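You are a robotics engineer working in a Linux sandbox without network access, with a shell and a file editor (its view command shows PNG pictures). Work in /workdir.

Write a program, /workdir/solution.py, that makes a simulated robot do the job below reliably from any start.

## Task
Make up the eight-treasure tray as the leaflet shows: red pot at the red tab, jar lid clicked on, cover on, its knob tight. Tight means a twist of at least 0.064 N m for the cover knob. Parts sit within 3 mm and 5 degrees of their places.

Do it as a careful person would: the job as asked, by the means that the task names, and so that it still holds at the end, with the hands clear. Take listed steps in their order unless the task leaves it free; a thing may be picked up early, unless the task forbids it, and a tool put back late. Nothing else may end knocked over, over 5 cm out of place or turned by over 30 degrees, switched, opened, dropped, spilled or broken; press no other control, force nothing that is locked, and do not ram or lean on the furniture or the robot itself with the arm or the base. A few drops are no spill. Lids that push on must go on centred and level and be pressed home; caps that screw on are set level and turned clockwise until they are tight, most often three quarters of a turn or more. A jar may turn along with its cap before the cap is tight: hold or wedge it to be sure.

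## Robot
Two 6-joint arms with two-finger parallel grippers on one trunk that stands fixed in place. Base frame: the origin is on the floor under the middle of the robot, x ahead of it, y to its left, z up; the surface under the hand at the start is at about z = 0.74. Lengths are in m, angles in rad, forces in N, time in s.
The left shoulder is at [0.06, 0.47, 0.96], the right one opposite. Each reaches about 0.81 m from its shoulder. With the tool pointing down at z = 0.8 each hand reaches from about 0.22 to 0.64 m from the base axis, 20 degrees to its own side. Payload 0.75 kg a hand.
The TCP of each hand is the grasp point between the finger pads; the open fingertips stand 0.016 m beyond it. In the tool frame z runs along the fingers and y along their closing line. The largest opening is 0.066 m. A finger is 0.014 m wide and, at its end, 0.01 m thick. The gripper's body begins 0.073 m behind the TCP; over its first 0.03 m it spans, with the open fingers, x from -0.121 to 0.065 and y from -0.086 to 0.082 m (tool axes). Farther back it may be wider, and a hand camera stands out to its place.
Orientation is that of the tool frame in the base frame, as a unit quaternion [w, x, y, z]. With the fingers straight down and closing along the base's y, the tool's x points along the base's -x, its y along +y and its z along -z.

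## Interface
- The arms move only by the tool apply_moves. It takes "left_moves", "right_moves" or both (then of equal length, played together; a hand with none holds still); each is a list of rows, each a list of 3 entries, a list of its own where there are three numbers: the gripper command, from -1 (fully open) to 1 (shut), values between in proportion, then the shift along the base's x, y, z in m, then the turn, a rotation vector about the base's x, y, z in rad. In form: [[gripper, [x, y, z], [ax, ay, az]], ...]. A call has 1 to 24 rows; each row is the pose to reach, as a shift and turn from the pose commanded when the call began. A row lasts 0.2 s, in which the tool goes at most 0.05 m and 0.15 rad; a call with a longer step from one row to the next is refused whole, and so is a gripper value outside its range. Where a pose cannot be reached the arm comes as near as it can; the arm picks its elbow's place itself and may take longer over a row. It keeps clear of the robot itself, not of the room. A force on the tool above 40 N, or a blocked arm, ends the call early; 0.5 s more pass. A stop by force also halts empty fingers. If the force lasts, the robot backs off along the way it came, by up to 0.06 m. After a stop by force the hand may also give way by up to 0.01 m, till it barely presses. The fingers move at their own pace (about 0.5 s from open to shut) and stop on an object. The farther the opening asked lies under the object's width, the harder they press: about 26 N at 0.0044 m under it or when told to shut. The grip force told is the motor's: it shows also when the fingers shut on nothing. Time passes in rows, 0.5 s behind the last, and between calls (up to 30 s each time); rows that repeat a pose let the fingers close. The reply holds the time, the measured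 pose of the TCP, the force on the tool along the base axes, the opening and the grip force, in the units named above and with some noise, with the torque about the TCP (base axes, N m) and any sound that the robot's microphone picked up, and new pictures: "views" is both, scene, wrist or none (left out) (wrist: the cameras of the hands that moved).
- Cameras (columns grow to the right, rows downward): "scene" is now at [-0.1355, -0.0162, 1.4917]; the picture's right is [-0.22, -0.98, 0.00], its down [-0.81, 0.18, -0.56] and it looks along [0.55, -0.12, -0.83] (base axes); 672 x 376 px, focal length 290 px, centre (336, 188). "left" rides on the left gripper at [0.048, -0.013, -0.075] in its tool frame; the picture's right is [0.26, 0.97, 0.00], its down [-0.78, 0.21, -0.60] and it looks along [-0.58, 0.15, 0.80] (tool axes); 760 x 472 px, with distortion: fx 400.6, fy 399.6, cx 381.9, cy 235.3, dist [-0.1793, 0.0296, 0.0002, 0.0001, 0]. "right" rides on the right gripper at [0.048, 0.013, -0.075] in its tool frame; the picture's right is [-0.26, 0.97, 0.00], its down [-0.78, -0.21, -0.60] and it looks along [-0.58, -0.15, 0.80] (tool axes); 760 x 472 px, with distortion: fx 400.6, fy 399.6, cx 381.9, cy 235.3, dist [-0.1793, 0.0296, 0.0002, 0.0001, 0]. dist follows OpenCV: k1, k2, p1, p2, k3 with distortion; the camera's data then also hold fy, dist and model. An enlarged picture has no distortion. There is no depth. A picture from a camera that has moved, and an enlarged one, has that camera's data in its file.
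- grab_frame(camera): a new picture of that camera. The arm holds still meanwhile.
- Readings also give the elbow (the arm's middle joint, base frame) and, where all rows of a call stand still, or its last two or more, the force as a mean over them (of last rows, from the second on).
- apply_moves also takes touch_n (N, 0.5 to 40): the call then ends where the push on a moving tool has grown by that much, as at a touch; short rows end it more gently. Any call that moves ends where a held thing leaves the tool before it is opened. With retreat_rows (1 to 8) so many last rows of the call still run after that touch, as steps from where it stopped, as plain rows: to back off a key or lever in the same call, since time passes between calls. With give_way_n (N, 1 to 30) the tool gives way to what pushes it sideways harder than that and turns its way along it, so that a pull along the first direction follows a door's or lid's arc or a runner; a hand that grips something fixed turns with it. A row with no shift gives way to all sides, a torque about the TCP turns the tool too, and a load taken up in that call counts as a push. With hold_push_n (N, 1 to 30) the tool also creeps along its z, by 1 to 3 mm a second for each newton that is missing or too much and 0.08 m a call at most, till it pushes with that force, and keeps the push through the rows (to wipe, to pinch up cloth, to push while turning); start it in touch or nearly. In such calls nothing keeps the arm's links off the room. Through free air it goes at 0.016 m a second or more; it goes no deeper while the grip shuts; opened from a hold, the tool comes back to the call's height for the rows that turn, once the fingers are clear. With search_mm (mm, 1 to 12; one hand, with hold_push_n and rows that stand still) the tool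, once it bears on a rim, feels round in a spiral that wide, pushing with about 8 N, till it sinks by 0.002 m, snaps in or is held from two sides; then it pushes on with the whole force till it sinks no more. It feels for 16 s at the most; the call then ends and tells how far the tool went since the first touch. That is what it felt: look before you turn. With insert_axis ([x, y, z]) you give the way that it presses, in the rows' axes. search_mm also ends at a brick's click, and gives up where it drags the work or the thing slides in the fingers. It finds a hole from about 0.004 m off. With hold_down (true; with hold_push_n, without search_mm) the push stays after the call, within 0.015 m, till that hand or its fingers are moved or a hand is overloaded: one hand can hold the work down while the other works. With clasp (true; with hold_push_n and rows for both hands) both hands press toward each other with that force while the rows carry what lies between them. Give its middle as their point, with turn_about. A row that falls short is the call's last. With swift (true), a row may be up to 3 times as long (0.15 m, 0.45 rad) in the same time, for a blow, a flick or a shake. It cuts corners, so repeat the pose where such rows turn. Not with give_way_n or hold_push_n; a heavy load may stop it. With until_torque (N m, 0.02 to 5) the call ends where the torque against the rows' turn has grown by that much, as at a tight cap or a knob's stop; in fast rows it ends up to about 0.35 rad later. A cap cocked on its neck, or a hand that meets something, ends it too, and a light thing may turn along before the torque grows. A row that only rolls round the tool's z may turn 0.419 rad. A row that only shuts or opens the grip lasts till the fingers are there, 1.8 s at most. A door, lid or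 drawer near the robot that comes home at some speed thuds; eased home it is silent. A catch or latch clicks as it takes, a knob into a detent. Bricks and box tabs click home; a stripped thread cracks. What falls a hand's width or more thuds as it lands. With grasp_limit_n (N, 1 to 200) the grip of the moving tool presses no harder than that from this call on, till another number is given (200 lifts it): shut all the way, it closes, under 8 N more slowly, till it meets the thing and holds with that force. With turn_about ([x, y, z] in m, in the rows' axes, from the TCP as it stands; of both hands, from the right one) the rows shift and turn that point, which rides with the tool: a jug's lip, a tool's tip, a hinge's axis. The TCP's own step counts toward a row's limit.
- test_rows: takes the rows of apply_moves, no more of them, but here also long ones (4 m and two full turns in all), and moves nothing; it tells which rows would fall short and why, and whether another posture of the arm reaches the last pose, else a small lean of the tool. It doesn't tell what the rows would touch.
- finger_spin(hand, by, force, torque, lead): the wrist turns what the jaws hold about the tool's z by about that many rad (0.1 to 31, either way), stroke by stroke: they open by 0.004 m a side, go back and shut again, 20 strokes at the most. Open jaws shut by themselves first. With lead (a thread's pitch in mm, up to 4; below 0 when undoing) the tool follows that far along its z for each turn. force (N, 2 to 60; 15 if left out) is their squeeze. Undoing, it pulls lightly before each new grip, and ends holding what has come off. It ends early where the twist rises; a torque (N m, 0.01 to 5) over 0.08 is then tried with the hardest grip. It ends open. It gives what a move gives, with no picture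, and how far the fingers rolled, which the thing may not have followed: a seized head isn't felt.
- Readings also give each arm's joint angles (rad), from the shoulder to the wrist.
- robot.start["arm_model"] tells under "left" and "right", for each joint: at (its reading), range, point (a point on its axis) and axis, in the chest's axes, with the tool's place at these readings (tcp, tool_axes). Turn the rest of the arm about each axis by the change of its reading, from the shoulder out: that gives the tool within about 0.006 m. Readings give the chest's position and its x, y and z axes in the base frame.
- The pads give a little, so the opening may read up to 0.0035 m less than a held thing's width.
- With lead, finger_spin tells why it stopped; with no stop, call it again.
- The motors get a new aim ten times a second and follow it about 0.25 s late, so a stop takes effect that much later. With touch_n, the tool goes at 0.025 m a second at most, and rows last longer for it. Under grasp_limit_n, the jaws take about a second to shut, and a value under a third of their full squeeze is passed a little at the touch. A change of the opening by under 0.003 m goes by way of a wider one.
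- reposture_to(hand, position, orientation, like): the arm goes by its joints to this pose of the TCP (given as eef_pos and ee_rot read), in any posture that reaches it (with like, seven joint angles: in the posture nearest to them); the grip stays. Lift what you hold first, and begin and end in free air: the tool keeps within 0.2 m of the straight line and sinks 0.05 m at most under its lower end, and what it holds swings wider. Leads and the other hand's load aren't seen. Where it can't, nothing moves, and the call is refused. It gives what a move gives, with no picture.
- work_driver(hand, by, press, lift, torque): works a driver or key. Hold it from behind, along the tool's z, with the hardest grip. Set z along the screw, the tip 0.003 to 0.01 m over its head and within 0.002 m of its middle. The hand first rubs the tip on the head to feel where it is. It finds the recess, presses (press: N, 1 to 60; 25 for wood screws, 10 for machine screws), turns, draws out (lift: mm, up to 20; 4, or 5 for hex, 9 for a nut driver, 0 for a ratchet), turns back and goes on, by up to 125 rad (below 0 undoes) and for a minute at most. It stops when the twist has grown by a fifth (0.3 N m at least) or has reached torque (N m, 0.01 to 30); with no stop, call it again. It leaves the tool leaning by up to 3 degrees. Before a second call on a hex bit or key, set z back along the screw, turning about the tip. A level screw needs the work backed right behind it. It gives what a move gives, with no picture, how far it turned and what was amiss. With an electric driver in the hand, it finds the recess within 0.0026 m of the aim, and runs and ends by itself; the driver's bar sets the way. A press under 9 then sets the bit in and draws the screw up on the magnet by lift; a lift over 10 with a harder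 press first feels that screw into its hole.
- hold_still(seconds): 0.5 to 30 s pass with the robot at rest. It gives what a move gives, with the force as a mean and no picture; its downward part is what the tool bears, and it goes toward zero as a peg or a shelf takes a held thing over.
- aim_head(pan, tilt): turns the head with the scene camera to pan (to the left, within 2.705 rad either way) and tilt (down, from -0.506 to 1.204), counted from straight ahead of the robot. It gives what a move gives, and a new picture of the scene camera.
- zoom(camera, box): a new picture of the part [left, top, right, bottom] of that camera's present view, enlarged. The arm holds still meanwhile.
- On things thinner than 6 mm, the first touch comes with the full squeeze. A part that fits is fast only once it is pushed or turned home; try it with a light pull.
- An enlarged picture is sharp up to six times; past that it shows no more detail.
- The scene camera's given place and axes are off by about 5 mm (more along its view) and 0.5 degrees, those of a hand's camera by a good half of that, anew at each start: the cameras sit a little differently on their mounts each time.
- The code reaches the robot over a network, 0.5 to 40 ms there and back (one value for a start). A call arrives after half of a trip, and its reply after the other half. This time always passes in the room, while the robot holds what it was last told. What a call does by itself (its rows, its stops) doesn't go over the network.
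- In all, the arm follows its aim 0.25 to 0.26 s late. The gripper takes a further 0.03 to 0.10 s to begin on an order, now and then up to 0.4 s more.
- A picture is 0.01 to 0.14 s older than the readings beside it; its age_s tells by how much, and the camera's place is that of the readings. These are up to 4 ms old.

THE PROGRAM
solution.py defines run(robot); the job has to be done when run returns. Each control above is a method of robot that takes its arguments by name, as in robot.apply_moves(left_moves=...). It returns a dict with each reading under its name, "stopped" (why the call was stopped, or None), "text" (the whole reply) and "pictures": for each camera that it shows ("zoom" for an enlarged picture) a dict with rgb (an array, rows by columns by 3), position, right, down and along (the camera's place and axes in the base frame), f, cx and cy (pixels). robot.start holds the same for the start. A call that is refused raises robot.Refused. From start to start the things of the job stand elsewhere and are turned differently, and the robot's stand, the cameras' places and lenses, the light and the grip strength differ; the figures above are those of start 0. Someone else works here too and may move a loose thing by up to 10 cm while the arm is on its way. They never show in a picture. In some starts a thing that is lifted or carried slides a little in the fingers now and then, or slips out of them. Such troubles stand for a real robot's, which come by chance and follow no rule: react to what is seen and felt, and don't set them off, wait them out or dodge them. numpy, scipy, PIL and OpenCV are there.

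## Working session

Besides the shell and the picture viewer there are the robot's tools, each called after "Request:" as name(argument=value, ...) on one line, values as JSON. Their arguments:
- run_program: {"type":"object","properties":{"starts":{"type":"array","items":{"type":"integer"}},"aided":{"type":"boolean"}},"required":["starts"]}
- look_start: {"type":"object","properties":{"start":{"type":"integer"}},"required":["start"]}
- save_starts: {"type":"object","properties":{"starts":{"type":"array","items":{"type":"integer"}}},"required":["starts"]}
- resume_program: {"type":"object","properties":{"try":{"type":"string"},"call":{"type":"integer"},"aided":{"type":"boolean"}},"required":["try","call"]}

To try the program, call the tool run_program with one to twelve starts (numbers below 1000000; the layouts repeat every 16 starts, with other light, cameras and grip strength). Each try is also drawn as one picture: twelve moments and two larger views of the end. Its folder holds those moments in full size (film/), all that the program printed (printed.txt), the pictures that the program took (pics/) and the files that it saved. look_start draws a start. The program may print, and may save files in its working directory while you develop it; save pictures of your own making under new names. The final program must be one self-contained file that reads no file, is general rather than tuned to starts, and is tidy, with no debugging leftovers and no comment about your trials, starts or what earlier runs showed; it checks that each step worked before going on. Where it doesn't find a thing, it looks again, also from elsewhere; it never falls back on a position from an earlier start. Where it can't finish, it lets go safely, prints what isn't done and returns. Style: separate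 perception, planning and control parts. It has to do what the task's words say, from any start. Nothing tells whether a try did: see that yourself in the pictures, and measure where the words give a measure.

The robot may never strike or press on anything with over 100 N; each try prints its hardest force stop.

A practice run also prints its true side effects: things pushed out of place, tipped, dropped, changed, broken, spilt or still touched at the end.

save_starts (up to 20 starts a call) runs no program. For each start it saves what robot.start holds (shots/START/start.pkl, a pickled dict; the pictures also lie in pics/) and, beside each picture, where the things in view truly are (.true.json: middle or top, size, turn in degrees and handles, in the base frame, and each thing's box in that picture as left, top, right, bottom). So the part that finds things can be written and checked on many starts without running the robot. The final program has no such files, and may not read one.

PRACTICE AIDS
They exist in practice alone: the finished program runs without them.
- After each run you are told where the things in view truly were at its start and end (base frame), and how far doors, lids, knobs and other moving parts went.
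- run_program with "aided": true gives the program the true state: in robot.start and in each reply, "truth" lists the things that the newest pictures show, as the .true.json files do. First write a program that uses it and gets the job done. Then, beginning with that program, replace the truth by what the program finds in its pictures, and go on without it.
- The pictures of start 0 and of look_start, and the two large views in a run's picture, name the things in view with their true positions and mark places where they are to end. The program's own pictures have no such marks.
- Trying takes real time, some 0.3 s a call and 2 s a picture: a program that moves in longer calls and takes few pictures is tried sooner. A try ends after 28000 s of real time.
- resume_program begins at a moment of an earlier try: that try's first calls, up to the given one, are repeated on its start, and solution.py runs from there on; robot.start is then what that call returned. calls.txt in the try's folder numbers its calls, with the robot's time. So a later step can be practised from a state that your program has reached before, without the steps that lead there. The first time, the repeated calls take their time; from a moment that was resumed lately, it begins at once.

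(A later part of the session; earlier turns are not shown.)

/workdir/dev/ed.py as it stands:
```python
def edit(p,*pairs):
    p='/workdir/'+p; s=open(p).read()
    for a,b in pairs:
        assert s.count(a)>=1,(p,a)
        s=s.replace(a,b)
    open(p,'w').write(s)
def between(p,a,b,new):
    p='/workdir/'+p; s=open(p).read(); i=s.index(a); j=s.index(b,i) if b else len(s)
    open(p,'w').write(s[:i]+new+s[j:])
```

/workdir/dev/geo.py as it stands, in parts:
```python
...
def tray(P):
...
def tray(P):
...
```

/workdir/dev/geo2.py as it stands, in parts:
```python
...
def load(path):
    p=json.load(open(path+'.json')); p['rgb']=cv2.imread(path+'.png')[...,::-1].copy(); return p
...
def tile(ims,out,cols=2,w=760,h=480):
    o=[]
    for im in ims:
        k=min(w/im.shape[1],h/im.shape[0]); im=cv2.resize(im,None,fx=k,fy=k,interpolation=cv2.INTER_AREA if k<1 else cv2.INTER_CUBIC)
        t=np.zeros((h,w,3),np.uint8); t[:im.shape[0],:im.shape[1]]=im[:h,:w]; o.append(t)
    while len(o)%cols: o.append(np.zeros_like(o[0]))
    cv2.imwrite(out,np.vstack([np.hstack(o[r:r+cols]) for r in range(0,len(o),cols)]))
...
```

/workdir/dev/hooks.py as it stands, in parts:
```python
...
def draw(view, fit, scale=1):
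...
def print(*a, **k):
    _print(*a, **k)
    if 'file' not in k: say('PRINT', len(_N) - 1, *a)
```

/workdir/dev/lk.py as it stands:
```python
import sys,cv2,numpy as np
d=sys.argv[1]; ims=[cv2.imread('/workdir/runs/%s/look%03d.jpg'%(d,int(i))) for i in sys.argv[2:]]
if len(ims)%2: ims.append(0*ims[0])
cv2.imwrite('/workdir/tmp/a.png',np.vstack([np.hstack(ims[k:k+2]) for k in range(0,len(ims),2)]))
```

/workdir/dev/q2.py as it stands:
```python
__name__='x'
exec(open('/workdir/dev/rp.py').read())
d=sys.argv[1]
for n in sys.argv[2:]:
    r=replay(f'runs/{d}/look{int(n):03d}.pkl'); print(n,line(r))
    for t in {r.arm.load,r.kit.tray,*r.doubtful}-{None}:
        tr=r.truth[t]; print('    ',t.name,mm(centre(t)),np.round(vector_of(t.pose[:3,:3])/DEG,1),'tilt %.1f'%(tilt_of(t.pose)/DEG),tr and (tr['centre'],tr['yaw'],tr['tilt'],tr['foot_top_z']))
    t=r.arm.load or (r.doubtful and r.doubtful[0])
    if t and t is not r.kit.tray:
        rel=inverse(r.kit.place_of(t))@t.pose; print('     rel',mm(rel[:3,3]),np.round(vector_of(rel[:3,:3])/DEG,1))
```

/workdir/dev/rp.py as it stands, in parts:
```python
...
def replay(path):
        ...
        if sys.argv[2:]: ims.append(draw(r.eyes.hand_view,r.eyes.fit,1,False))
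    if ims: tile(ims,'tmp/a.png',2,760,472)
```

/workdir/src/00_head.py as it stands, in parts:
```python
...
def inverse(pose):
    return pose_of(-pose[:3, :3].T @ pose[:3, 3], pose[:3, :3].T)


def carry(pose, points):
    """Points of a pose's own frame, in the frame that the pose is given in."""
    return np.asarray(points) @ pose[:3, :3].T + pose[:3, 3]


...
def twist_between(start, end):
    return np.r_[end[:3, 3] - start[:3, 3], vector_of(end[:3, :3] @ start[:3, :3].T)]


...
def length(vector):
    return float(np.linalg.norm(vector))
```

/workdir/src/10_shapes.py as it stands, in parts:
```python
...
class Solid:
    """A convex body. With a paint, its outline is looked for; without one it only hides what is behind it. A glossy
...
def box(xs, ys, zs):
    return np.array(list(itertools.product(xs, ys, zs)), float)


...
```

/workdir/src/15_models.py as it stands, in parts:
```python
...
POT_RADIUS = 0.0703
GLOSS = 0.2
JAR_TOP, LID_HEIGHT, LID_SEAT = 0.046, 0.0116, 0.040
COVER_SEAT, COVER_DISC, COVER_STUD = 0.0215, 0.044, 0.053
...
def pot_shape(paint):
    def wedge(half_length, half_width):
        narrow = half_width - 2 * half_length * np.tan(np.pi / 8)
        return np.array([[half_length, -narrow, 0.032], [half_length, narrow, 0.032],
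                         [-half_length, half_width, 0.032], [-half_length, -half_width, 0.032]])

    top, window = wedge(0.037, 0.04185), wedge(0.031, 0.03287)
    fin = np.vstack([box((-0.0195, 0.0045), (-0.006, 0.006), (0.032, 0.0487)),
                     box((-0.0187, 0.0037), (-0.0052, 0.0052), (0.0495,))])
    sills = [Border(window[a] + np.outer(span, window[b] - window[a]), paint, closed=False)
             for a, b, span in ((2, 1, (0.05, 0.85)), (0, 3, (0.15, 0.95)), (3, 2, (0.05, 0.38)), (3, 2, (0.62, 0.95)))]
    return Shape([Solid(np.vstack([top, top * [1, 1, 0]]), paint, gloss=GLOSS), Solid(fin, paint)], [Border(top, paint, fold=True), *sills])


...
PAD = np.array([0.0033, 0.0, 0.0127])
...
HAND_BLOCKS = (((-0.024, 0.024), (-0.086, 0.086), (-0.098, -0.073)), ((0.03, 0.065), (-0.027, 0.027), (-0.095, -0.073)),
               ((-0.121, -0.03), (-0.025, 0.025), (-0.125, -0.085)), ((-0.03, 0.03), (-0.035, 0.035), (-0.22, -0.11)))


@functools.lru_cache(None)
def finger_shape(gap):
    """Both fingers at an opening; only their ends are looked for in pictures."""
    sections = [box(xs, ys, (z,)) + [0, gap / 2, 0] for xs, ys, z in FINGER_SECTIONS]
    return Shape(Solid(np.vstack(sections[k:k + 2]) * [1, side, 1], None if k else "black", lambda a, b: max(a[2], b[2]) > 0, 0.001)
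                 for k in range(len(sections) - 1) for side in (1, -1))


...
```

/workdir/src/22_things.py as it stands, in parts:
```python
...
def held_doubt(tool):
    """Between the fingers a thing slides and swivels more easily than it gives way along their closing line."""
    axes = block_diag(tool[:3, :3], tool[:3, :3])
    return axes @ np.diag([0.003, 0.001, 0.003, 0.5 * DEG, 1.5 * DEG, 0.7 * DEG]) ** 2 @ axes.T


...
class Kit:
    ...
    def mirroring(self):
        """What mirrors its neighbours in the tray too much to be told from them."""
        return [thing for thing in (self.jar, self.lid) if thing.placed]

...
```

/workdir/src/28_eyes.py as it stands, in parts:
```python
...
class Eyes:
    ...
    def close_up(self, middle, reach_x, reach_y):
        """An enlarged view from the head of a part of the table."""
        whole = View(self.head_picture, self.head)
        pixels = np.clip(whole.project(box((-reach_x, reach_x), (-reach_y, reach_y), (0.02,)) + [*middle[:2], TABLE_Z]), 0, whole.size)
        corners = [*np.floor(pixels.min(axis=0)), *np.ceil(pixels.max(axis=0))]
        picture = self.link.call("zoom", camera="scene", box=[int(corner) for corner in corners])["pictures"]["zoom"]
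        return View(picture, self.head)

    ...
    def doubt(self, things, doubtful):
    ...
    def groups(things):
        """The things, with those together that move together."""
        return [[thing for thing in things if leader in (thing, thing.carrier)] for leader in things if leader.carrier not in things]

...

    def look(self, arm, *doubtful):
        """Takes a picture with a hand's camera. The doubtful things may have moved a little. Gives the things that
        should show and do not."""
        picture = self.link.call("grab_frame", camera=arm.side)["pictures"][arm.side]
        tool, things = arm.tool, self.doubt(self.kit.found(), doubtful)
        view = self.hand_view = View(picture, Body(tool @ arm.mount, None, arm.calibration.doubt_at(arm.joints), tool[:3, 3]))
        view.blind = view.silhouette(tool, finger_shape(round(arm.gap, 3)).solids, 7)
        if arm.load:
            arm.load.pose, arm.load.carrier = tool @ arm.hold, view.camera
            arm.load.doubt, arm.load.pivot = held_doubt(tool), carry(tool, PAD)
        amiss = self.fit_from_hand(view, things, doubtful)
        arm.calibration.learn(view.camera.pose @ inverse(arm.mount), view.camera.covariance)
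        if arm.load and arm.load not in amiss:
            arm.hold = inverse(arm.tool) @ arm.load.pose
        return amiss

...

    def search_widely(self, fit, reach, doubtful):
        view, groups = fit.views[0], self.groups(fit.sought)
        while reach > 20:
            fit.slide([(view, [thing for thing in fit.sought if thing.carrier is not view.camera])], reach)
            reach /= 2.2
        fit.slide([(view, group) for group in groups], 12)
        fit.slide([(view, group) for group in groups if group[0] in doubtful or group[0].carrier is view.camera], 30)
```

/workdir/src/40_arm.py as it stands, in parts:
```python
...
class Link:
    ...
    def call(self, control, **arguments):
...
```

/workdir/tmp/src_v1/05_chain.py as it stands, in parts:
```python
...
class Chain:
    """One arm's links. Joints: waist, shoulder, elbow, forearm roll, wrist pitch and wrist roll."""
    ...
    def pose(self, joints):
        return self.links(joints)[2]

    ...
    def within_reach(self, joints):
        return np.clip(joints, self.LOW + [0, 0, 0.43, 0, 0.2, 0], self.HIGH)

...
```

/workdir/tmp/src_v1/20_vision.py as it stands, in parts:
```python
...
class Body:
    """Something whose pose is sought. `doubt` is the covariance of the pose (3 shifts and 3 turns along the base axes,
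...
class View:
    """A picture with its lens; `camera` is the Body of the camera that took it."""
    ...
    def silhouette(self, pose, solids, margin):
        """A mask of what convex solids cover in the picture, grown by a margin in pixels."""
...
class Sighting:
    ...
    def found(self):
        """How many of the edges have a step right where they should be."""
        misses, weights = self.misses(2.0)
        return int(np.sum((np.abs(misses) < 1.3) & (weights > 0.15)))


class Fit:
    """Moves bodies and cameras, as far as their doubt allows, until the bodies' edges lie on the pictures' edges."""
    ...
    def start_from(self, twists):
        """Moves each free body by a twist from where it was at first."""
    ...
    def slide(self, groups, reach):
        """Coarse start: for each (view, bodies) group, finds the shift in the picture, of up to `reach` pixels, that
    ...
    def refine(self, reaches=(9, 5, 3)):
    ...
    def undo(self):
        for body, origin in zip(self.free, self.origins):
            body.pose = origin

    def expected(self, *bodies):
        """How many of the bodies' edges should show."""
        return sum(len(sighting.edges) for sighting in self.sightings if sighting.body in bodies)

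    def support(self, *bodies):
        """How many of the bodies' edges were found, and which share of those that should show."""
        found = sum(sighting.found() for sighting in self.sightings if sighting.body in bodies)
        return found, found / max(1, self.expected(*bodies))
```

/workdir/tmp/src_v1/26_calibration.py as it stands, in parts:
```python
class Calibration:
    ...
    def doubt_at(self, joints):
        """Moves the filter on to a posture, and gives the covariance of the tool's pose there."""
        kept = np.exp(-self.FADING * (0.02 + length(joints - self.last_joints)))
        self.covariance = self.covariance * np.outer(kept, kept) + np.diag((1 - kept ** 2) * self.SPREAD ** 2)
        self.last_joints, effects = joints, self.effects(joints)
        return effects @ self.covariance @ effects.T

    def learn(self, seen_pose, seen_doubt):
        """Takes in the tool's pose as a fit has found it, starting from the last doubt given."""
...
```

```bash
cd /workdir && export OMP_NUM_THREADS=1 OPENBLAS_NUM_THREADS=1; python3 - <<'E'
exec(open('dev/ed.py').read())
edit('src/15_models.py',("gloss=GLOSS","gloss=0.25"),("GLOSS = 0.2\n",""))
E
python3 dev/q2.py 020_start104 27; python3 dev/q2.py 020_start106 39; python3 dev/q2.py 020_start99 16 17 18 19;  cat > tmp/v.py <<'E'
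__name__='x'
exec(open('/workdir/dev/rp.py').read())
ims=[]
for a in sys.argv[1:]:
    d,n=a.split(':'); r=replay(f'runs/{d}/look{int(n):03d}.pkl'); ims.append(draw(r.eyes.hand_view,r.eyes.fit,2,False))
tile(ims,'tmp/a.png',2,900,560)
E
cp tmp/v.py dev/q7.py; python3 dev/q7.py 020_start104:27 020_start106:39 020_start99:17 020_start99:19
```

```text
27 corr [ 0. -0. -0.] [-0.1 -0.1  0.1] tra:142/190 red:136/136 tea:97/101 pur:209/214 blu:41/45 gre:43/44 cov:27/31 0.5s
     teal pot [463.1 -78.4 772.3] [ 0.5  0.3 45.2] tilt 0.6 ([0.463, -0.076, 0.771], -45.0, 0, [0.746, 0.797])
     tray [505.5 -28.5 755.5] [  -0.     0.  -179.9] tilt 0.0 ([0.504, -0.025, 0.755], -90.0, 0, [0.74, 0.771])
     rel [-0.7  0.6  0.8] [0.6 0.  0.1]
39 corr [-0.3 -0.2  0.3] [-0.1 -0.   0.1] tra:61/69 ora:98/101 pur:109/112 yel:70/73 0.3s
     tray [500.6  88.2 755.5] [   0.   -0. -180.] tilt 0.0 ([0.505, 0.076, 0.755], -90.0, 0, [0.74, 0.771])
     purple pot [559.   37.1 770.9] [ -0.4   0.  135. ] tilt 0.4 ([0.563, 0.026, 0.771], 45.0, 0, [0.746, 0.797])
     rel [-1.6  0.4 -0.6] [-0.1  0.3  0. ]
16 corr [-0.8 -0.8 -1.6] [-0.   0.2 -0.1] tra:124/137 cov:292/296 lid:36/36 RELERR [-0.8 -0.3 -2. ] 0.3s
     jar lid [497.4 -54.1 816.5] [ -0.2   0.3 -29.9] tilt 0.3 ([0.494, -0.048, 0.818], -28.0, 1, [0.811, 0.824])
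     tray [490.2 -48.9 755.5] [ -0.   -0.  179.6] tilt 0.0 ([0.486, -0.043, 0.755], -90.0, 0, [0.74, 0.771])
     rel [ 0.6  4.9 24.5] [ -0.3  -0.3 150.4]
17 corr [ 0.2 -0.2 -0. ] [ 0.  -0.1  0. ] tra:128/139 cov:283/289 lid:35/35 RELERR [-0.7  0.3 -1.9] 0.3s
     jar lid [498.7 -49.9 805.5] [ -0.2  -0.2 -30.4] tilt 0.2 ([0.495, -0.044, 0.807], -29.0, 0, [0.8, 0.813])
     tray [490.4 -49.2 755.5] [ -0.   -0.  179.8] tilt 0.0 ([0.486, -0.043, 0.755], -90.0, 0, [0.74, 0.771])
     rel [-0.4  0.4 13.6] [  0.2  -0.2 149.8]
18 corr [-0.3  0.1  0.7] [-0.1 -0.1  0.1] tra:186/229 pur:48/55 yel:70/70 cov:360/366 lid:47/48 0.4s
     jar lid [499.9 -47.4 794.2] [ -4.7   0.5 -30.3] tilt 4.7 ([0.496, -0.041, 0.796], -23.0, 7, [0.787, 0.805])
     tray [490.7 -49.4 755.5] [ -0.   -0.  179.8] tilt 0.0 ([0.486, -0.043, 0.755], -90.0, 0, [0.74, 0.771])
     rel [-1.2 -1.9  2.3] [ -0.7  -6.3 149.7]
19 corr [-0.  -0.  -0.7] [-0.   0.2 -0.1] tra:127/138 yel:32/34 cov:40/40 lid:30/36 0.3s
     tray [490.6 -49.3 755.5] [ -0.   -0.  179.7] tilt 0.0 ([0.486, -0.043, 0.755], -90.0, 0, [0.74, 0.771])
     jar lid [499.7 -47.4 795. ] [ -2.6  -0.6 -30.3] tilt 2.6 ([0.496, -0.041, 0.796], -23.0, 7, [0.787, 0.805])
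     rel [-1.3 -1.9  3. ] [  0.8  -3.4 149.9]
```

View /workdir/tmp/a.png

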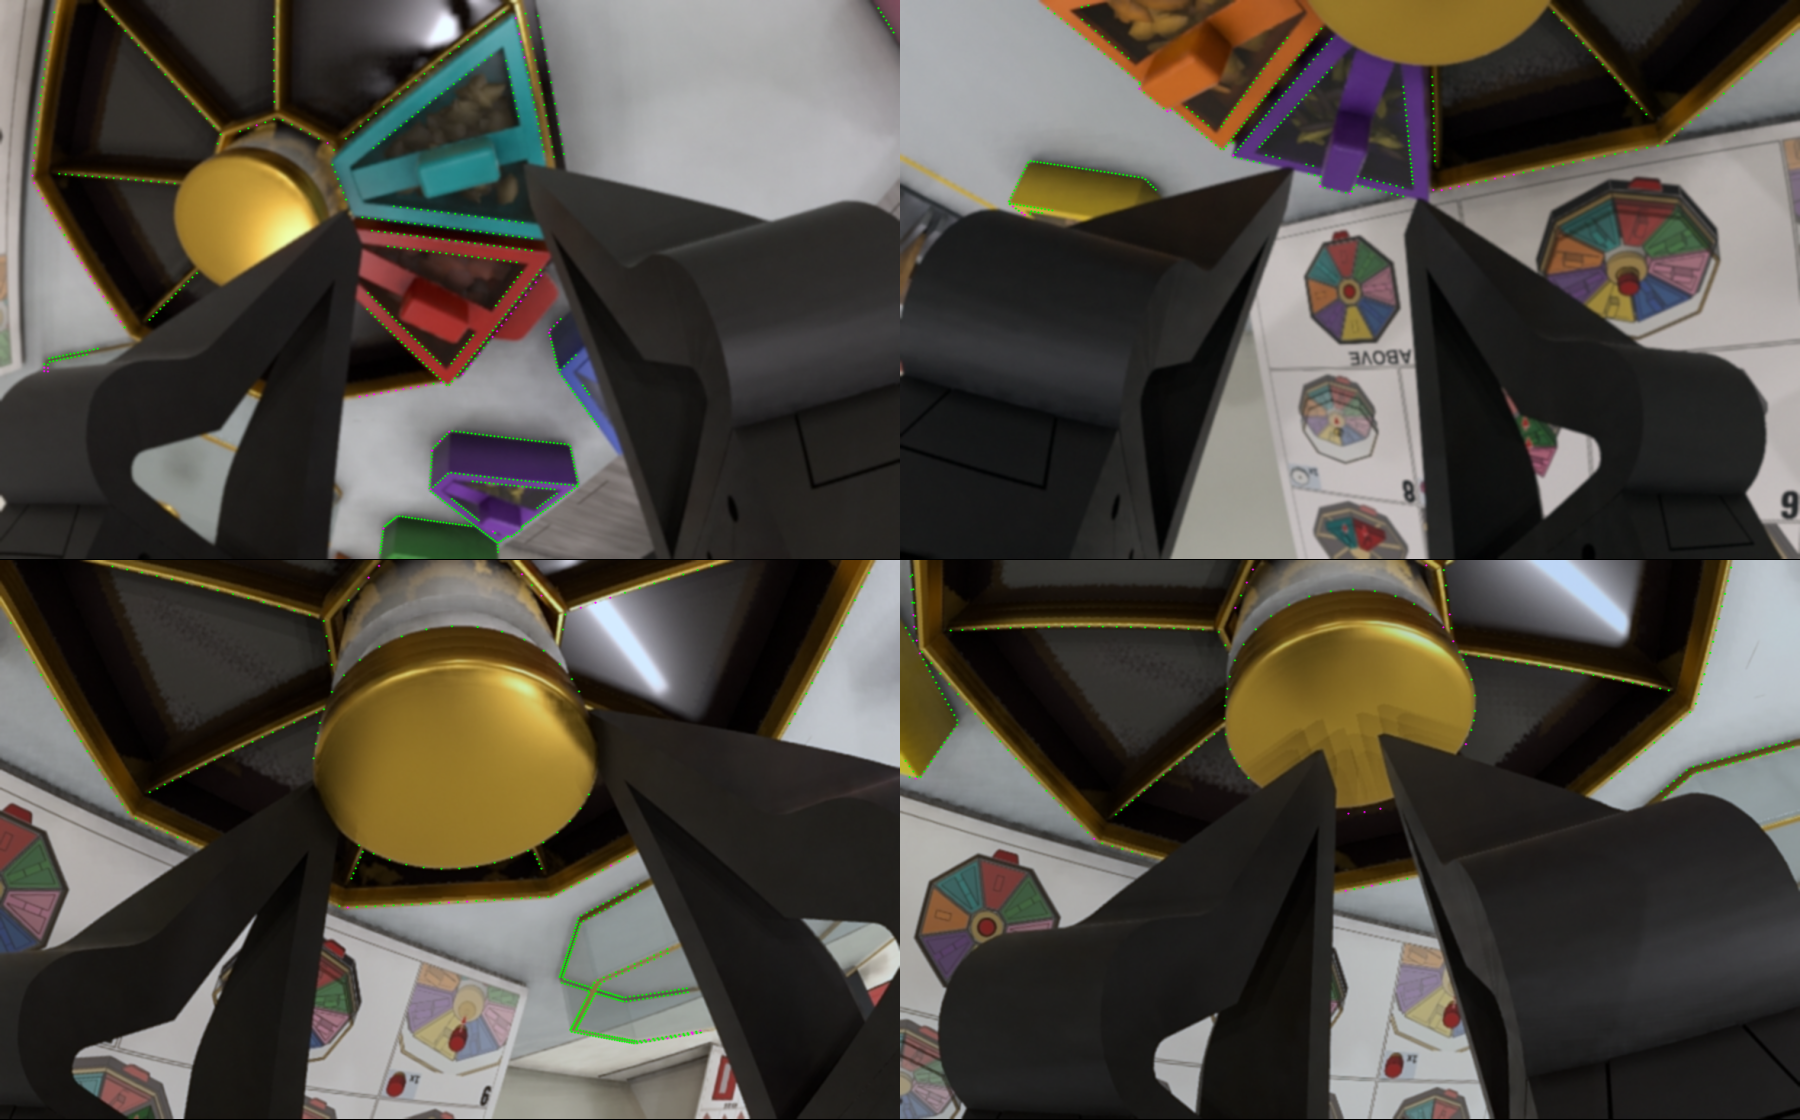

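```bash
cd /workdir && export OMP_NUM_THREADS=1 OPENBLAS_NUM_THREADS=1; cat > dev/m2.py <<'E'
exec(open('/workdir/dev/geo2.py').read())
start=pickle.load(open('shots/0/start.pkl','rb'))
def rows(d):
    for m in pickle.load(open(d+'/moves.pkl','rb')):
        c=Chain(m['side'],start); c.shoulder=m['shoulder']
        goal=c.pose(c.within_reach(m['path'][-1])); a=c.pose(m['q0']); b=c.pose(m['q1'])
        yield m,twist_between(a,goal)*1e3,twist_between(goal,b)*1e3
if __name__=='__main__':
    d=sys.argv[1]
    for m,w,e in rows(d):
        if int(sys.argv[2])<=m['call']<=int(sys.argv[3]): print(m['call'],m['load'],m['free'],'want',w.round(1),'err',e.round(1),'dq',((m['path'][-1]-m['q0'])*1e3).round(1),'eq',((m['q1']-m['path'][-1])*1e3).round(1),m['F'])
E
python3 dev/m2.py runs/020_start99 70 82
cat > tmp/v.py <<'E'
__name__='x'
exec(open('/workdir/dev/m2.py').read())
E={}
for d in glob.glob('runs/020_*')+glob.glob('runs/014_*'):
    R=list(rows(d))
    for k,(m,w,e) in enumerate(R):
        if m['load'] and m['load']!='tray' and m['speed']==0.02 and not m['free'] and k and R[k-1][0]['free'] and R[k-1][0]['speed']!=0.06:
            E.setdefault(m['load'].split()[-1],[]).append([length(R[k-1][2][:2]),length(e[:2]),e[2],length(R[k+1][2][:2]),R[k+1][2][2]])
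for n,v in E.items(): print(n,len(v)); print(np.percentile(v,[10,50,90,100],axis=0).T)
E
python3 tmp/v.py
```

```text
70 jar lid True want [-0.  -0.1 15.  -0.6  0.2  0.5] err [-0.7  0.2  0.4  0.2  0.5  9.3] dq [ -0.  -38.3  -0.3 -19.7  35.2  25.2] eq [ 0.6 -1.  -0.1 -1.1  3.8 -7.2] [1.0, 0.3, -2.5]
71 jar lid True want [-0.1 -0.3 47.2 -1.5  0.5  1.7] err [ 1.  -0.6  1.2 -1.5 -3.1 -3.5] dq [  -0.1 -111.7  -17.4  -51.4  119.9   70.3] eq [-1.  -2.6 -1.3 -3.1 -0.   4.7] [-0.9, -1.1, -2.4]
72 jar lid True want [  67.2  265.6    9.2  -55.6    4.6 -544.7] err [-0.4 -1.2 -1.8 -3.   2.2 -0.8] dq [  477.6   521.2 -1010.5  -260.9   278.1  1232.2] eq [-0.9  0.1  5.7 -0.7 -2.1 -0.2] [-4.5, -5.1, 0.9]
74 jar lid True want [  0.6   4.8 -10.6   1.4  -5.3  -8.2] err [ 0.4 -0.4 -0.4 -3.1 -1.5 -0.8] dq [  7.1  25.8 -13.2  -5.1 -18.9  14.9] eq [ 0.2  1.2 -1.3 -3.9  0.9  2.1] [-5.5, -5.1, 0.0]
76 jar lid True want [-0.4  0.3 -2.5  3.6  2.3  3.4] err [-1.  -0.6 -2.  -2.  -0.9  1.1] dq [-0.8  2.7  3.9  5.9 -6.7 -6.5] eq [ 1.  -2.4 11.3 -1.8 -8.2 -0.5] [-0.1, -0.5, 0.9]
77 jar lid True want [ 1.   0.6  2.   2.   0.9 -1.1] err [-1.  -0.3 -0.2 -3.8  5.3  4.2] dq [ -1.    2.4 -11.3   1.8   8.2   0.5] eq [ 0.2  1.9 -3.9  1.2  8.9 -3.5] [-4.7, -4.6, -0.4]
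78 jar lid True want [ 1.   0.3  0.2  3.8 -5.3 -4.2] err [ 0.5 -0.2  0.1  2.5 -2.1 -0.3] dq [-0.2 -1.9  3.9 -1.2 -8.9  3.5] eq [-1.  -1.9  3.8  0.9 -5.1 -1.5] [6.3, 5.3, -1.2]
79 jar lid False want [ -0.5   0.2 -11.1  -2.5   2.1  -0.1] err [ 1.2  1.3  3.3  5.8 -6.5 -0.7] dq [  1.   16.8   5.    0.3 -18.6  -0.9] eq [ 0.3 -4.  -2.5 -0.2 -2.4  0.9] [-0.2, -1.3, 4.3]
80 jar lid False want [-1.2 -1.3 -5.3 -5.8  6.5  0.7] err [ 1.4  1.9  4.3  9.7 -8.2 -1.9] dq [-0.3  6.8  3.9  0.5 -1.8 -1.4] eq [ 0.5 -6.1 -1.   1.6 -5.7  1.4] [1.9, 1.6, 9.2]
82 None True want [-0.  -0.  20.1  0.   0.   0.7] err [ 0.6  0.4  0.6  1.8 -1.  -2.7] dq [ -0.1 -26.6 -17.5  -2.2  43.9   4.5] eq [-0.3  0.8 -3.3  0.1  0.3  2.5] [-0.2, 0.6, -1.9]
jar 16
[[ 0.27  0.56  1.22  2.87]
 [ 0.34  0.54  1.05  1.28]
 [-0.49  0.37  1.69  3.51]
 [ 0.46  0.85  1.91  2.47]
 [ 0.7   1.21  3.98  4.58]]
lid 17
[[0.27 0.56 0.88 1.09]
 [0.14 0.72 1.69 3.66]
 [0.18 0.55 4.07 5.43]
 [0.61 1.09 1.88 3.89]
 [1.9  2.4  3.84 5.69]]
pot 121
[[ 0.16  0.53  1.14  4.56]
 [ 0.36  0.91  1.86  2.9 ]
 [-2.6  -0.27  1.81  7.99]
 [ 0.22  0.73  2.    5.18]
 [ 1.95  2.63  4.03 14.65]]
cover 9
[[ 0.25  0.6   3.03  3.11]
 [ 0.63  1.09  1.77  2.38]
 [-4.96 -0.23  1.71  2.62]
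 [ 0.49  0.78  1.07  1.23]
 [ 1.45  1.7   2.67  2.69]]
knob 3
[[0.4  0.44 0.45 0.45]
 [0.41 0.49 0.76 0.83]
 [0.09 0.2  1.95 2.38]
 [0.11 0.15 1.19 1.45]
 [1.76 2.14 2.17 2.18]]
```

```bash
cd /workdir && export OMP_NUM_THREADS=1 OPENBLAS_NUM_THREADS=1; sed -n 1,50p runs/020_start103/dev.txt | grep -v settle | cut -c1-190; echo; grep -A14 "PRINT 168" runs/020_start111/dev.txt | cut -c1-190;  grep -B6 -A12 "PRINT 357" runs/020_start111/dev.txt | cut -c1-190; cat > tmp/v.py <<'E'
__name__='x'
exec(open('/workdir/dev/m2.py').read())
for d in glob.glob('runs/020_*')+glob.glob('runs/014_*'):
    R=list(rows(d))
    for k,(m,w,e) in enumerate(R):
        if m['speed']==0.008: print(d[5:],m['call'],m['load'],'before',R[k-1][2][:3].round(1),'after',e[:3].round(1))
E
python3 tmp/v.py
```

```text
[9] survey 12.6s
  look001 t=23 left corr [ 7.2 -5.2  0.3] [-3.1  1.4  1.3] sd [0.4 0.5 0.4] tra:270/274 red:72/83 tea:15/15 ora:166/166 pur:154/165 blu:84/117 gre:165/218 cov:427/457  2.7s
  look002 t=33 right corr [ 9.1 -4.3 -0.2] [0.4 0.6 2.5] sd [0.6 0.8 0.5] tra:82/121 red:77/105 tea:216/217 yel:218/224 blu:92/95 pin:208/208 jar:89/113 lid:34/34  2.0s
[14] take 
[14] reach cover left lean -0 [570. 308.   0.] [0. 0. 0.]
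  look003 t=54 left corr [-0.3 -2.6  1.1] [-0.2  0.4  0.1] sd [1.5 1.  0.1] tra:51/58 cov:294/313  0.6s
  glance [] 0.5s
  look004 t=57 left corr [-0.5 -0.2 -0. ] [0.1 0.2 0. ] sd [1.7 0.9 0.1] tra:18/23 cov:259/265  0.5s
  look005 t=63 left corr [ 0.1 -0.2  0.1] [-0. -0. -0.] sd [1.9 0.9 0.9] tra:14/14 cov:159/175  0.5s
    take done gap 4.8 F [-3.2, 0.4, 1.9] 
      cover est [564.8 277.5   0.1] [ 0.   0.2 -0.7] true ([0.555, 0.283, 0.767], -90.0, 0, [0.74, 0.794])
  look006 t=68 left corr [ 0.7  0.6 -0.1] [ 0.1 -0.1  0.1] sd [1.7 1.2 1.4] tra:16/19 cov:164/175  0.5s
[33] let_go 
  look007 t=75 left corr [ 0.  -0.3  0.1] [-0.1 -0.1 -0.1] sd [1.6 0.9 0.1] tra:28/44 cov:295/308  0.8s
    let_go done gap 19.9 F [5.9, -1.8, -1.9] rel [-0.1 -0.2 -0. ] [0. 0. 0.]
      cover est [569.9 307.8  -0. ] [0. 0. 0.] true ([0.56, 0.313, 0.767], -90.0, 0, [0.74, 0.794])
[37] take 
[37] reach tray left lean -5 [548.7  55.8  -0. ] [  0.    0.  179.8]
  look008 t=79 left corr [ 1.4  0.7 -0.3] [ 0.1 -0.3 -0. ] sd [0.8 0.6 0.2] tra:126/141 pur:172/186 gre:99/114 cov:186/202  0.7s
  glance [] 0.8s
  look009 t=82 left corr [-0.  -0.7  0.8] [-0.3  0.   0.1] sd [0.7 0.7 0.4] pur:98/115 gre:33/36 cov:77/133 AMISS ['tray'] 1.0s
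  glance ['tray'] 0.9s
      tray est [552.8  57.5   0. ] [  0.    0.  179.2] true ([0.534, 0.062, 0.755], -91.0, 0, [0.74, 0.771])
PRINT 43 Planning anew: the tray has been moved.
[43] take 
[43] reach seed jar right lean 40 
  look010 t=106 right corr [ 1.2  1.8 -0.2] [-0.1 -0.1  0. ] sd [0.9 0.7 0.4] red:117/124 tea:65/79 blu:66/77 pin:139/147 jar:110/155 kno:6/22  1.3s
  glance [] 0.5s
  look011 t=110 right corr [-0.  -0.   0.2] [-0.1 -0.1 -0. ] sd [0.9 0.7 0.3] red:58/58 pin:153/197 jar:110/128  0.6s
  look012 t=116 right corr [-0.1  0.4  0.2] [0.  0.1 0. ] sd [1.  0.6 0.3] red:10/11 pin:81/92 jar:96/112 kno:2/23  0.5s
    take done gap 54.7 F [-1.9, -1.7, 0.2] 
      seed jar est [ 414.7 -287.8   -0. ] [ 0.1 -0.3 16.4] true ([0.406, -0.284, 0.764], -15.0, 0, [0.741, 0.788])
  look013 t=130 right corr [-0.2  0.3 -0.6] [ 0.2  0.2 -0.1] sd [1.2 0.9 0.2] tra:95/105 cov:104/108 jar:94/135  1.3s
[62] lower_in 
  look014 t=132 right corr [ 0.1 -0.2 -0.1] [ 0. -0. -0.] sd [1.2 0.9 0.1] tra:92/101 cov:45/50 jar:86/135  1.1s
    lower_in done gap 54.7 F [-0.1, -0.8, 1.1] h 1.4
      seed jar est [552.   56.3  26.1] [  -0.1    0.1 -136.1] true ([0.541, 0.062, 0.772], -167.0, 0, [0.748, 0.796])
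[70] let_go 
  look015 t=145 right corr [-0.3 -0.6  0.8] [-0.1  0.   0. ] sd [0.8 0.7 0.1] tra:198/224 cov:210/265 jar:117/138  0.8s
    let_go done gap 65.8 F [5.3, 5.1, -0.9] rel [-0.9  1.3  0. ] [ 0. -0.  0.]
      seed jar est [553.3  57.3   6. ] [  -0.    -0.  -135.9] true ([0.543, 0.061, 0.769], -167.0, 0, [0.746, 0.793])
[74] take 
[74] reach jar lid right lean 45 
  look016 t=152 right corr [-0.8 -0.4  0.5] [-0.1  0.2  0.1] sd [1.3 1.  0.6] yel:92/94 lid:48/48 AMISS ['cover knob'] 0.6s
  glance [] 0.3s

PRINT 168 Could not put the orange pot in its place: the right arm was stopped: stopped in row 2 (right hand): the held thing left the tool; the commanded pose is now the measured one.
[168] get_clear 
[177] survey 6.6s
      orange pot est [446.4  38.   -0. ] [ -0.   -0.  115.8] true ([0.449, 0.032, 0.765], 26.0, 0, [0.74, 0.791])
[177] take 
[177] reach orange pot right lean 20 
  look037 t=290 right corr [ 0.4 -0.1 -0.7] [ 0.  -0.   0.2] sd [0.4 0.5 0.2] tra:103/131 red:88/95 tea:29/30 ora:182/204 blu:12/12 gre:48/54 cov:395/405  1.1s
  glance [] 0.7s
  look038 t=294 right corr [-0.   0.1  0.3] [ 0.   0.  -0.1] sd [0.5 0.5 0.1] tra:65/87 red:42/46 ora:141/142 gre:15/15 cov:393/410  0.9s
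    settle 2.0 -> [-0.9  0.2  0.5  2.7  1.9 -3. ] in 3
    settle 2.0 -> [-0.3 -0.2  0.3  0.3  0.6 -2.1] in 2
  look039 t=302 right corr [-0.2 -0.3  0.6] [-0.1  0.1  0.1] sd [0.5 0.5 0.2] tra:65/65 ora:112/125 gre:24/24 cov:301/314  0.4s
    take done gap 25.2 F [-2.2, -3.3, 2.1] 
      orange pot est [445.7  38.3   0.8] [ -0.2  -0.1 115.9] true ([0.449, 0.033, 0.766], 26.0, 0, [0.74, 0.791])
  look040 t=309 right corr [ 0.   0.2 -1. ] [-0.1  0.1  0.1] sd [1.  0.9 0.6] tra:29/36 ora:109/127 yel:92/103 kno:17/19  0.7s
    settle 2.5 -> [ 0.6  0.9 -0.1  3.1 -0.  -1.9] in 1
    settle 3.8 -> [ 0.3  0.5  1.4  3.7  0.6 -0.7] in 2
  look074 t=523 right corr [-0.2 -0.   0.6] [ 0.   0.1 -0.1] sd [0.8 1.  0.3] gre:77/116 cov:89/94  0.9s
    take done gap 24.9 F [4.3, 6.1, 0.1] 
      green pot est [366.6 113.    0.4] [-1.5 -0.5  5.8] true ([0.37, 0.109, 0.766], -84.0, 0, [0.74, 0.791])
  call 357 apply_moves stopped in row 3 (right hand): the held thing left the tool; the commanded pose is now the measured one ['stopped in row 3 (right hand): the held thing left the tool; 
PRINT 357 Could not put the green pot in its place: the right arm was stopped: stopped in row 3 (right hand): the held thing left the tool; the commanded pose is now the measured one.
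[357] get_clear 
[366] survey 7.4s
      green pot est [369.2 114.5  -0. ] [ 0.  -0.   8.7] true ([0.372, 0.109, 0.765], -81.0, 0, [0.74, 0.791])
[366] take 
[366] reach green pot right lean 25 
  look075 t=551 right corr [ 0.1  0.4 -0.6] [-0.  -0.1  0.1] sd [0.8 1.  0.3] gre:168/170 cov:232/242  0.4s
  glance [] 0.8s
  look076 t=554 right corr [ 0.1 -0.  -0.1] [ 0. -0.  0.] sd [0.8 1.  0.2] gre:105/133 cov:144/146  0.5s
    settle 1.7 -> [ 0.7  0.6  0.2  1.8 -4.  -4.3] in 1
    settle 0.8 -> [ 0.2  0.1  1.9  2.3 -5.   3.2] in 0
  look077 t=558 right corr [-0.2 -0.   0.8] [ 0.   0.1 -0. ] sd [0.8 1.  0.3] gre:72/115 cov:87/92  0.9s
    take done gap 25.0 F [-1.5, -2.5, 2.8] 
020_start97 263 yellow pot before [ 4.7  2.2 14.6] after [ 4.6 -2.1 10.2]
020_start97 273 yellow pot before [-2.4 -0.8 -4.5] after [2.2 2.5 9.7]
020_start97 282 yellow pot before [-0.4 -0.5 -5.5] after [ 5.   2.2 15.3]
020_start103 98 jar lid before [1.7 3.5 5.7] after [0.1 2.1 4. ]
020_start103 223 purple pot before [ 1.8 -1.7  8.5] after [ 2.  -1.2  8.4]
014_start9 186 orange pot before [ 1.4 -2.4  5.5] after [ 0.5 -1.2  3.2]
014_start4 403 yellow pot before [ 1.6 -1.4  5.3] after [ 0.3 -1.3  3. ]
014_start0 292 yellow pot before [1.9 2.1 5.6] after [1.4 1.4 1.7]
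014_start0 350 pink pot before [2.9 2.1 6.8] after [0.8 0.7 4.3]
```

```bash
cd /workdir && export OMP_NUM_THREADS=1 OPENBLAS_NUM_THREADS=1; cat > dev/tr.py <<'E'
"""truth changes over the looks of a run"""
import pickle,glob,sys,numpy as np
last={}
for path in sorted(glob.glob(f'runs/{sys.argv[1]}/look*.pkl')):
    st=pickle.load(open(path,'rb'))
    for t in st['truth'] or []:
        c=np.array(t['centre']); n=t['name']
        if n in last and np.abs(c-last[n]).max()>float(sys.argv[2]) and (st['load'] or '-').split()[0] not in n: print(path[-7:-4],st['load'],st['doubtful'],n,last[n],'->',c,t['yaw'],t['tilt'])
        last[n]=c
E
python3 dev/tr.py 020_start103 0.012 | grep -v "0\.77[0-3]\] \S* 0$" | head; for s in 98 101 104 108 111; do echo $s; python3 dev/tr.py 020_start$s 0.02 | grep "0.76[0-9]\] -> .*0.76[0-9]\]"; done; python3 dev/lk.py 020_start103 8 9
```

```text
007 None ['cover'] tray cover [0.559 0.313 0.826] -> [0.56  0.313 0.767] -90.0 0
009 None ['tray'] lacquer tray [0.555 0.025 0.755] -> [0.534 0.062 0.755] -91.0 0
010 None ['seed jar'] side board [ 0.52  -0.52   0.795] -> [ 0.562 -0.52   0.795] -90.0 0
015 None ['seed jar'] seed jar [0.541 0.06  0.791] -> [0.543 0.061 0.769] -167.0 0
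016 None ['jar lid'] side board [ 0.562 -0.52   0.795] -> [ 0.52  -0.52   0.795] -90.0 0
016 None ['jar lid'] side board [ 0.52  -0.52   0.795] -> [ 0.562 -0.52   0.795] -90.0 0
017 None ['jar lid'] side board [ 0.562 -0.52   0.795] -> [ 0.52  -0.52   0.795] -90.0 0
017 None ['jar lid'] side board [ 0.52  -0.52   0.795] -> [ 0.562 -0.52   0.795] -90.0 0
018 jar lid [] side board [ 0.562 -0.52   0.795] -> [ 0.52  -0.52   0.795] -90.0 0
021 None ['jar lid'] jar lid [0.544 0.062 0.807] -> [0.543 0.063 0.793] -71.0 0
98
003 None ['seed jar'] seed jar [ 0.309 -0.37   0.763] -> [ 0.306 -0.31   0.763] -70.0 0
101
073 None ['pink pot'] pink snack pot [ 0.356 -0.278  0.765] -> [ 0.31  -0.322  0.765] -82.0 0
104
035 None ['orange pot'] orange snack pot [0.329 0.319 0.765] -> [0.348 0.343 0.765] 91.0 0
108
043 None ['purple pot'] purple snack pot [0.323 0.094 0.765] -> [0.373 0.095 0.765] -89.0 0
111
009 None ['jar lid'] teal snack pot [ 0.507 -0.345  0.765] -> [ 0.552 -0.373  0.765] -126.0 0
```

View /workdir/tmp/a.png

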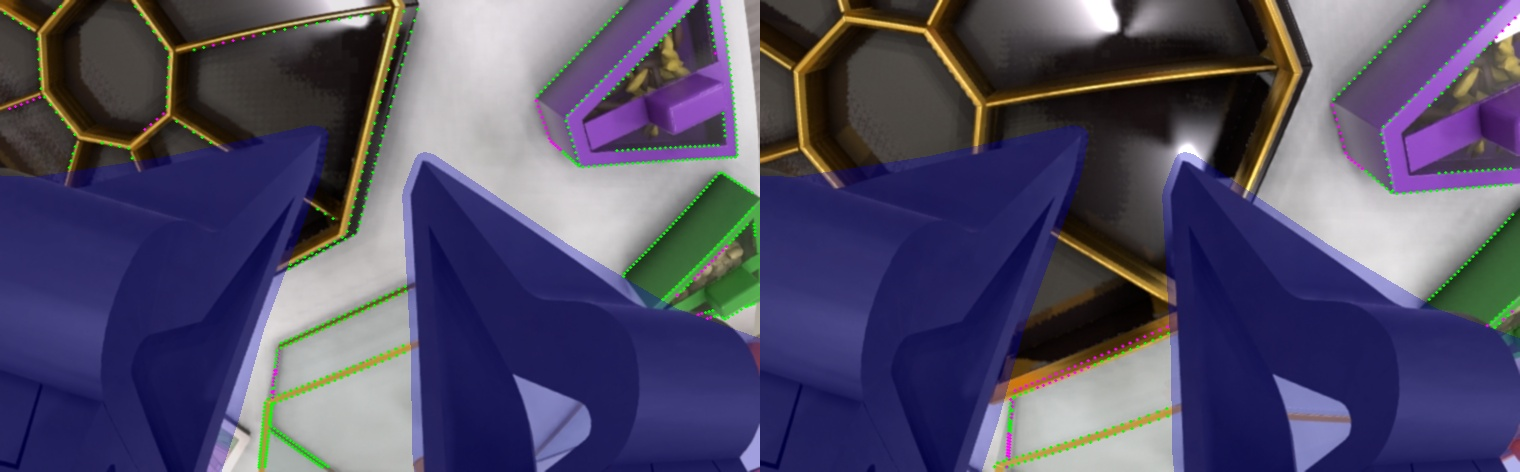

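```bash
cd /workdir && export OMP_NUM_THREADS=1 OPENBLAS_NUM_THREADS=1; rm -rf tmp/src_v2; cp -r src tmp/src_v2; python3 - <<'E'
exec(open('dev/ed.py').read())
# models: what of the arm hides things from the head
edit('src/15_models.py',('''((-0.03, 0.03), (-0.035, 0.035), (-0.22, -0.11)))
''','''((-0.03, 0.03), (-0.035, 0.035), (-0.22, -0.11)))
HAND_SOLIDS = [Solid(box(*block)) for block in HAND_BLOCKS]
'''))
between('src/28_eyes.py','    def look(self, arm','    def search_widely','''    def look(self, arm, *doubtful, with_head=False):
        """Takes a picture with a hand's camera and, if wanted, one of the tray with the head. The doubtful things may
        have moved a little. Gives the things that should show and do not."""
        picture = self.link.call("grab_frame", camera=arm.side)["pictures"][arm.side]
        tool, things, fingers = arm.tool, self.doubt(self.kit.found(), doubtful), finger_shape(round(arm.gap, 3)).solids
        view = self.hand_view = View(picture, Body(tool @ arm.mount, None, arm.calibration.doubt_at(arm.joints), tool[:3, 3]))
        view.blind, views = view.silhouette(tool, fingers, 7), [view]
        if with_head:
            views.append(self.close_up(self.kit.tray.pose[:3, 3] + [0.03, 0, 0], 0.17, 0.17))
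            views[1].blind = views[1].silhouette(tool, fingers + HAND_SOLIDS, 5)
        if arm.load:
            arm.load.pose, arm.load.carrier = tool @ arm.hold, view.camera
            arm.load.doubt, arm.load.pivot = held_doubt(tool), carry(tool, PAD)
        amiss = self.fit_from_hand(views, things, doubtful)
        arm.calibration.learn(view.camera.pose @ inverse(arm.mount), view.camera.covariance)
        if arm.load and arm.load not in amiss:
            arm.hold = inverse(arm.tool) @ arm.load.pose
        return amiss

    def fit_from_hand(self, views, things, doubtful):
        """Fits the things to the hand's view as they are expected and, if that leaves anything unexplained, after a wider
        search; then to all views together. Gives the things that stay unexplained."""
        spread = np.sqrt(np.diag(views[0].camera.doubt))
        reach = min(110, 3 * views[0].focal[0] * (spread[:3].max() / 0.2 + spread[3:].max()))
        ignored, trials = [thing for thing in self.kit.mirroring() if thing not in doubtful], []
        for wide in (False, True):
            fit = Fit(views, things, ignored=ignored)
            if wide:
                self.search_widely(fit, reach, doubtful)
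            fit.slide([(view, things) for view in views[1:]], 12).refine((9, 5, 3))
            shares = {group[0]: fit.support(*group)[1] for group in self.groups(things) + [[thing] for thing in doubtful if thing.placed]
                      if fit.expected(*group) >= 25}
            trials.append((fit.support(*things)[0], fit.twists, shares))
            fit.undo()
            if reach < 40 and min(shares.values(), default=1) > 0.7:
                break
        _, twists, shares = max(trials, key=lambda trial: trial[0])
        amiss = [thing for thing, share in shares.items() if share < 0.35]
        self.fit = Fit(views, things, ignored=ignored + amiss).start_from(twists).refine((4, 3))
        return amiss

''')
E
sed -n '/def slide/,/return self/p' src/20_vision.py | head -8; python3 - <<'E'
import json,glob
for f in sorted(glob.glob('/workdir/runs/020_start97/pics/*zoom.json'))[3:7]:
    import cv2
    p=json.load(open(f)); print(f[-14:],p['f'],p['cx'],p['cy'],cv2.imread(f[:-4]+'png').shape, p.get('age_s'))
E
```

```text
    def slide(self, groups, reach):
        """Coarse start: for each (view, bodies) group, finds the shift in the picture, of up to `reach` pixels, that
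        suits the bodies' outlines best, and moves what is free by that much."""
        self.sight()
        equations = []
        for view, bodies in groups:
            sightings = [s for s in self.sightings if s.view is view and s.body in bodies]
            count = sum(len(sighting.edges) for sighting in sightings)
/010_zoom.json 956.9 42.6 309.3 (376, 672, 3) 0.106
/021_zoom.json 1016.4 292.5 221.1 (376, 672, 3) 0.092
/044_zoom.json 864.2 -94.7 112.5 (376, 672, 3) 0.113
/074_zoom.json 952.3 -101.1 204.3 (376, 672, 3) 0.086
```

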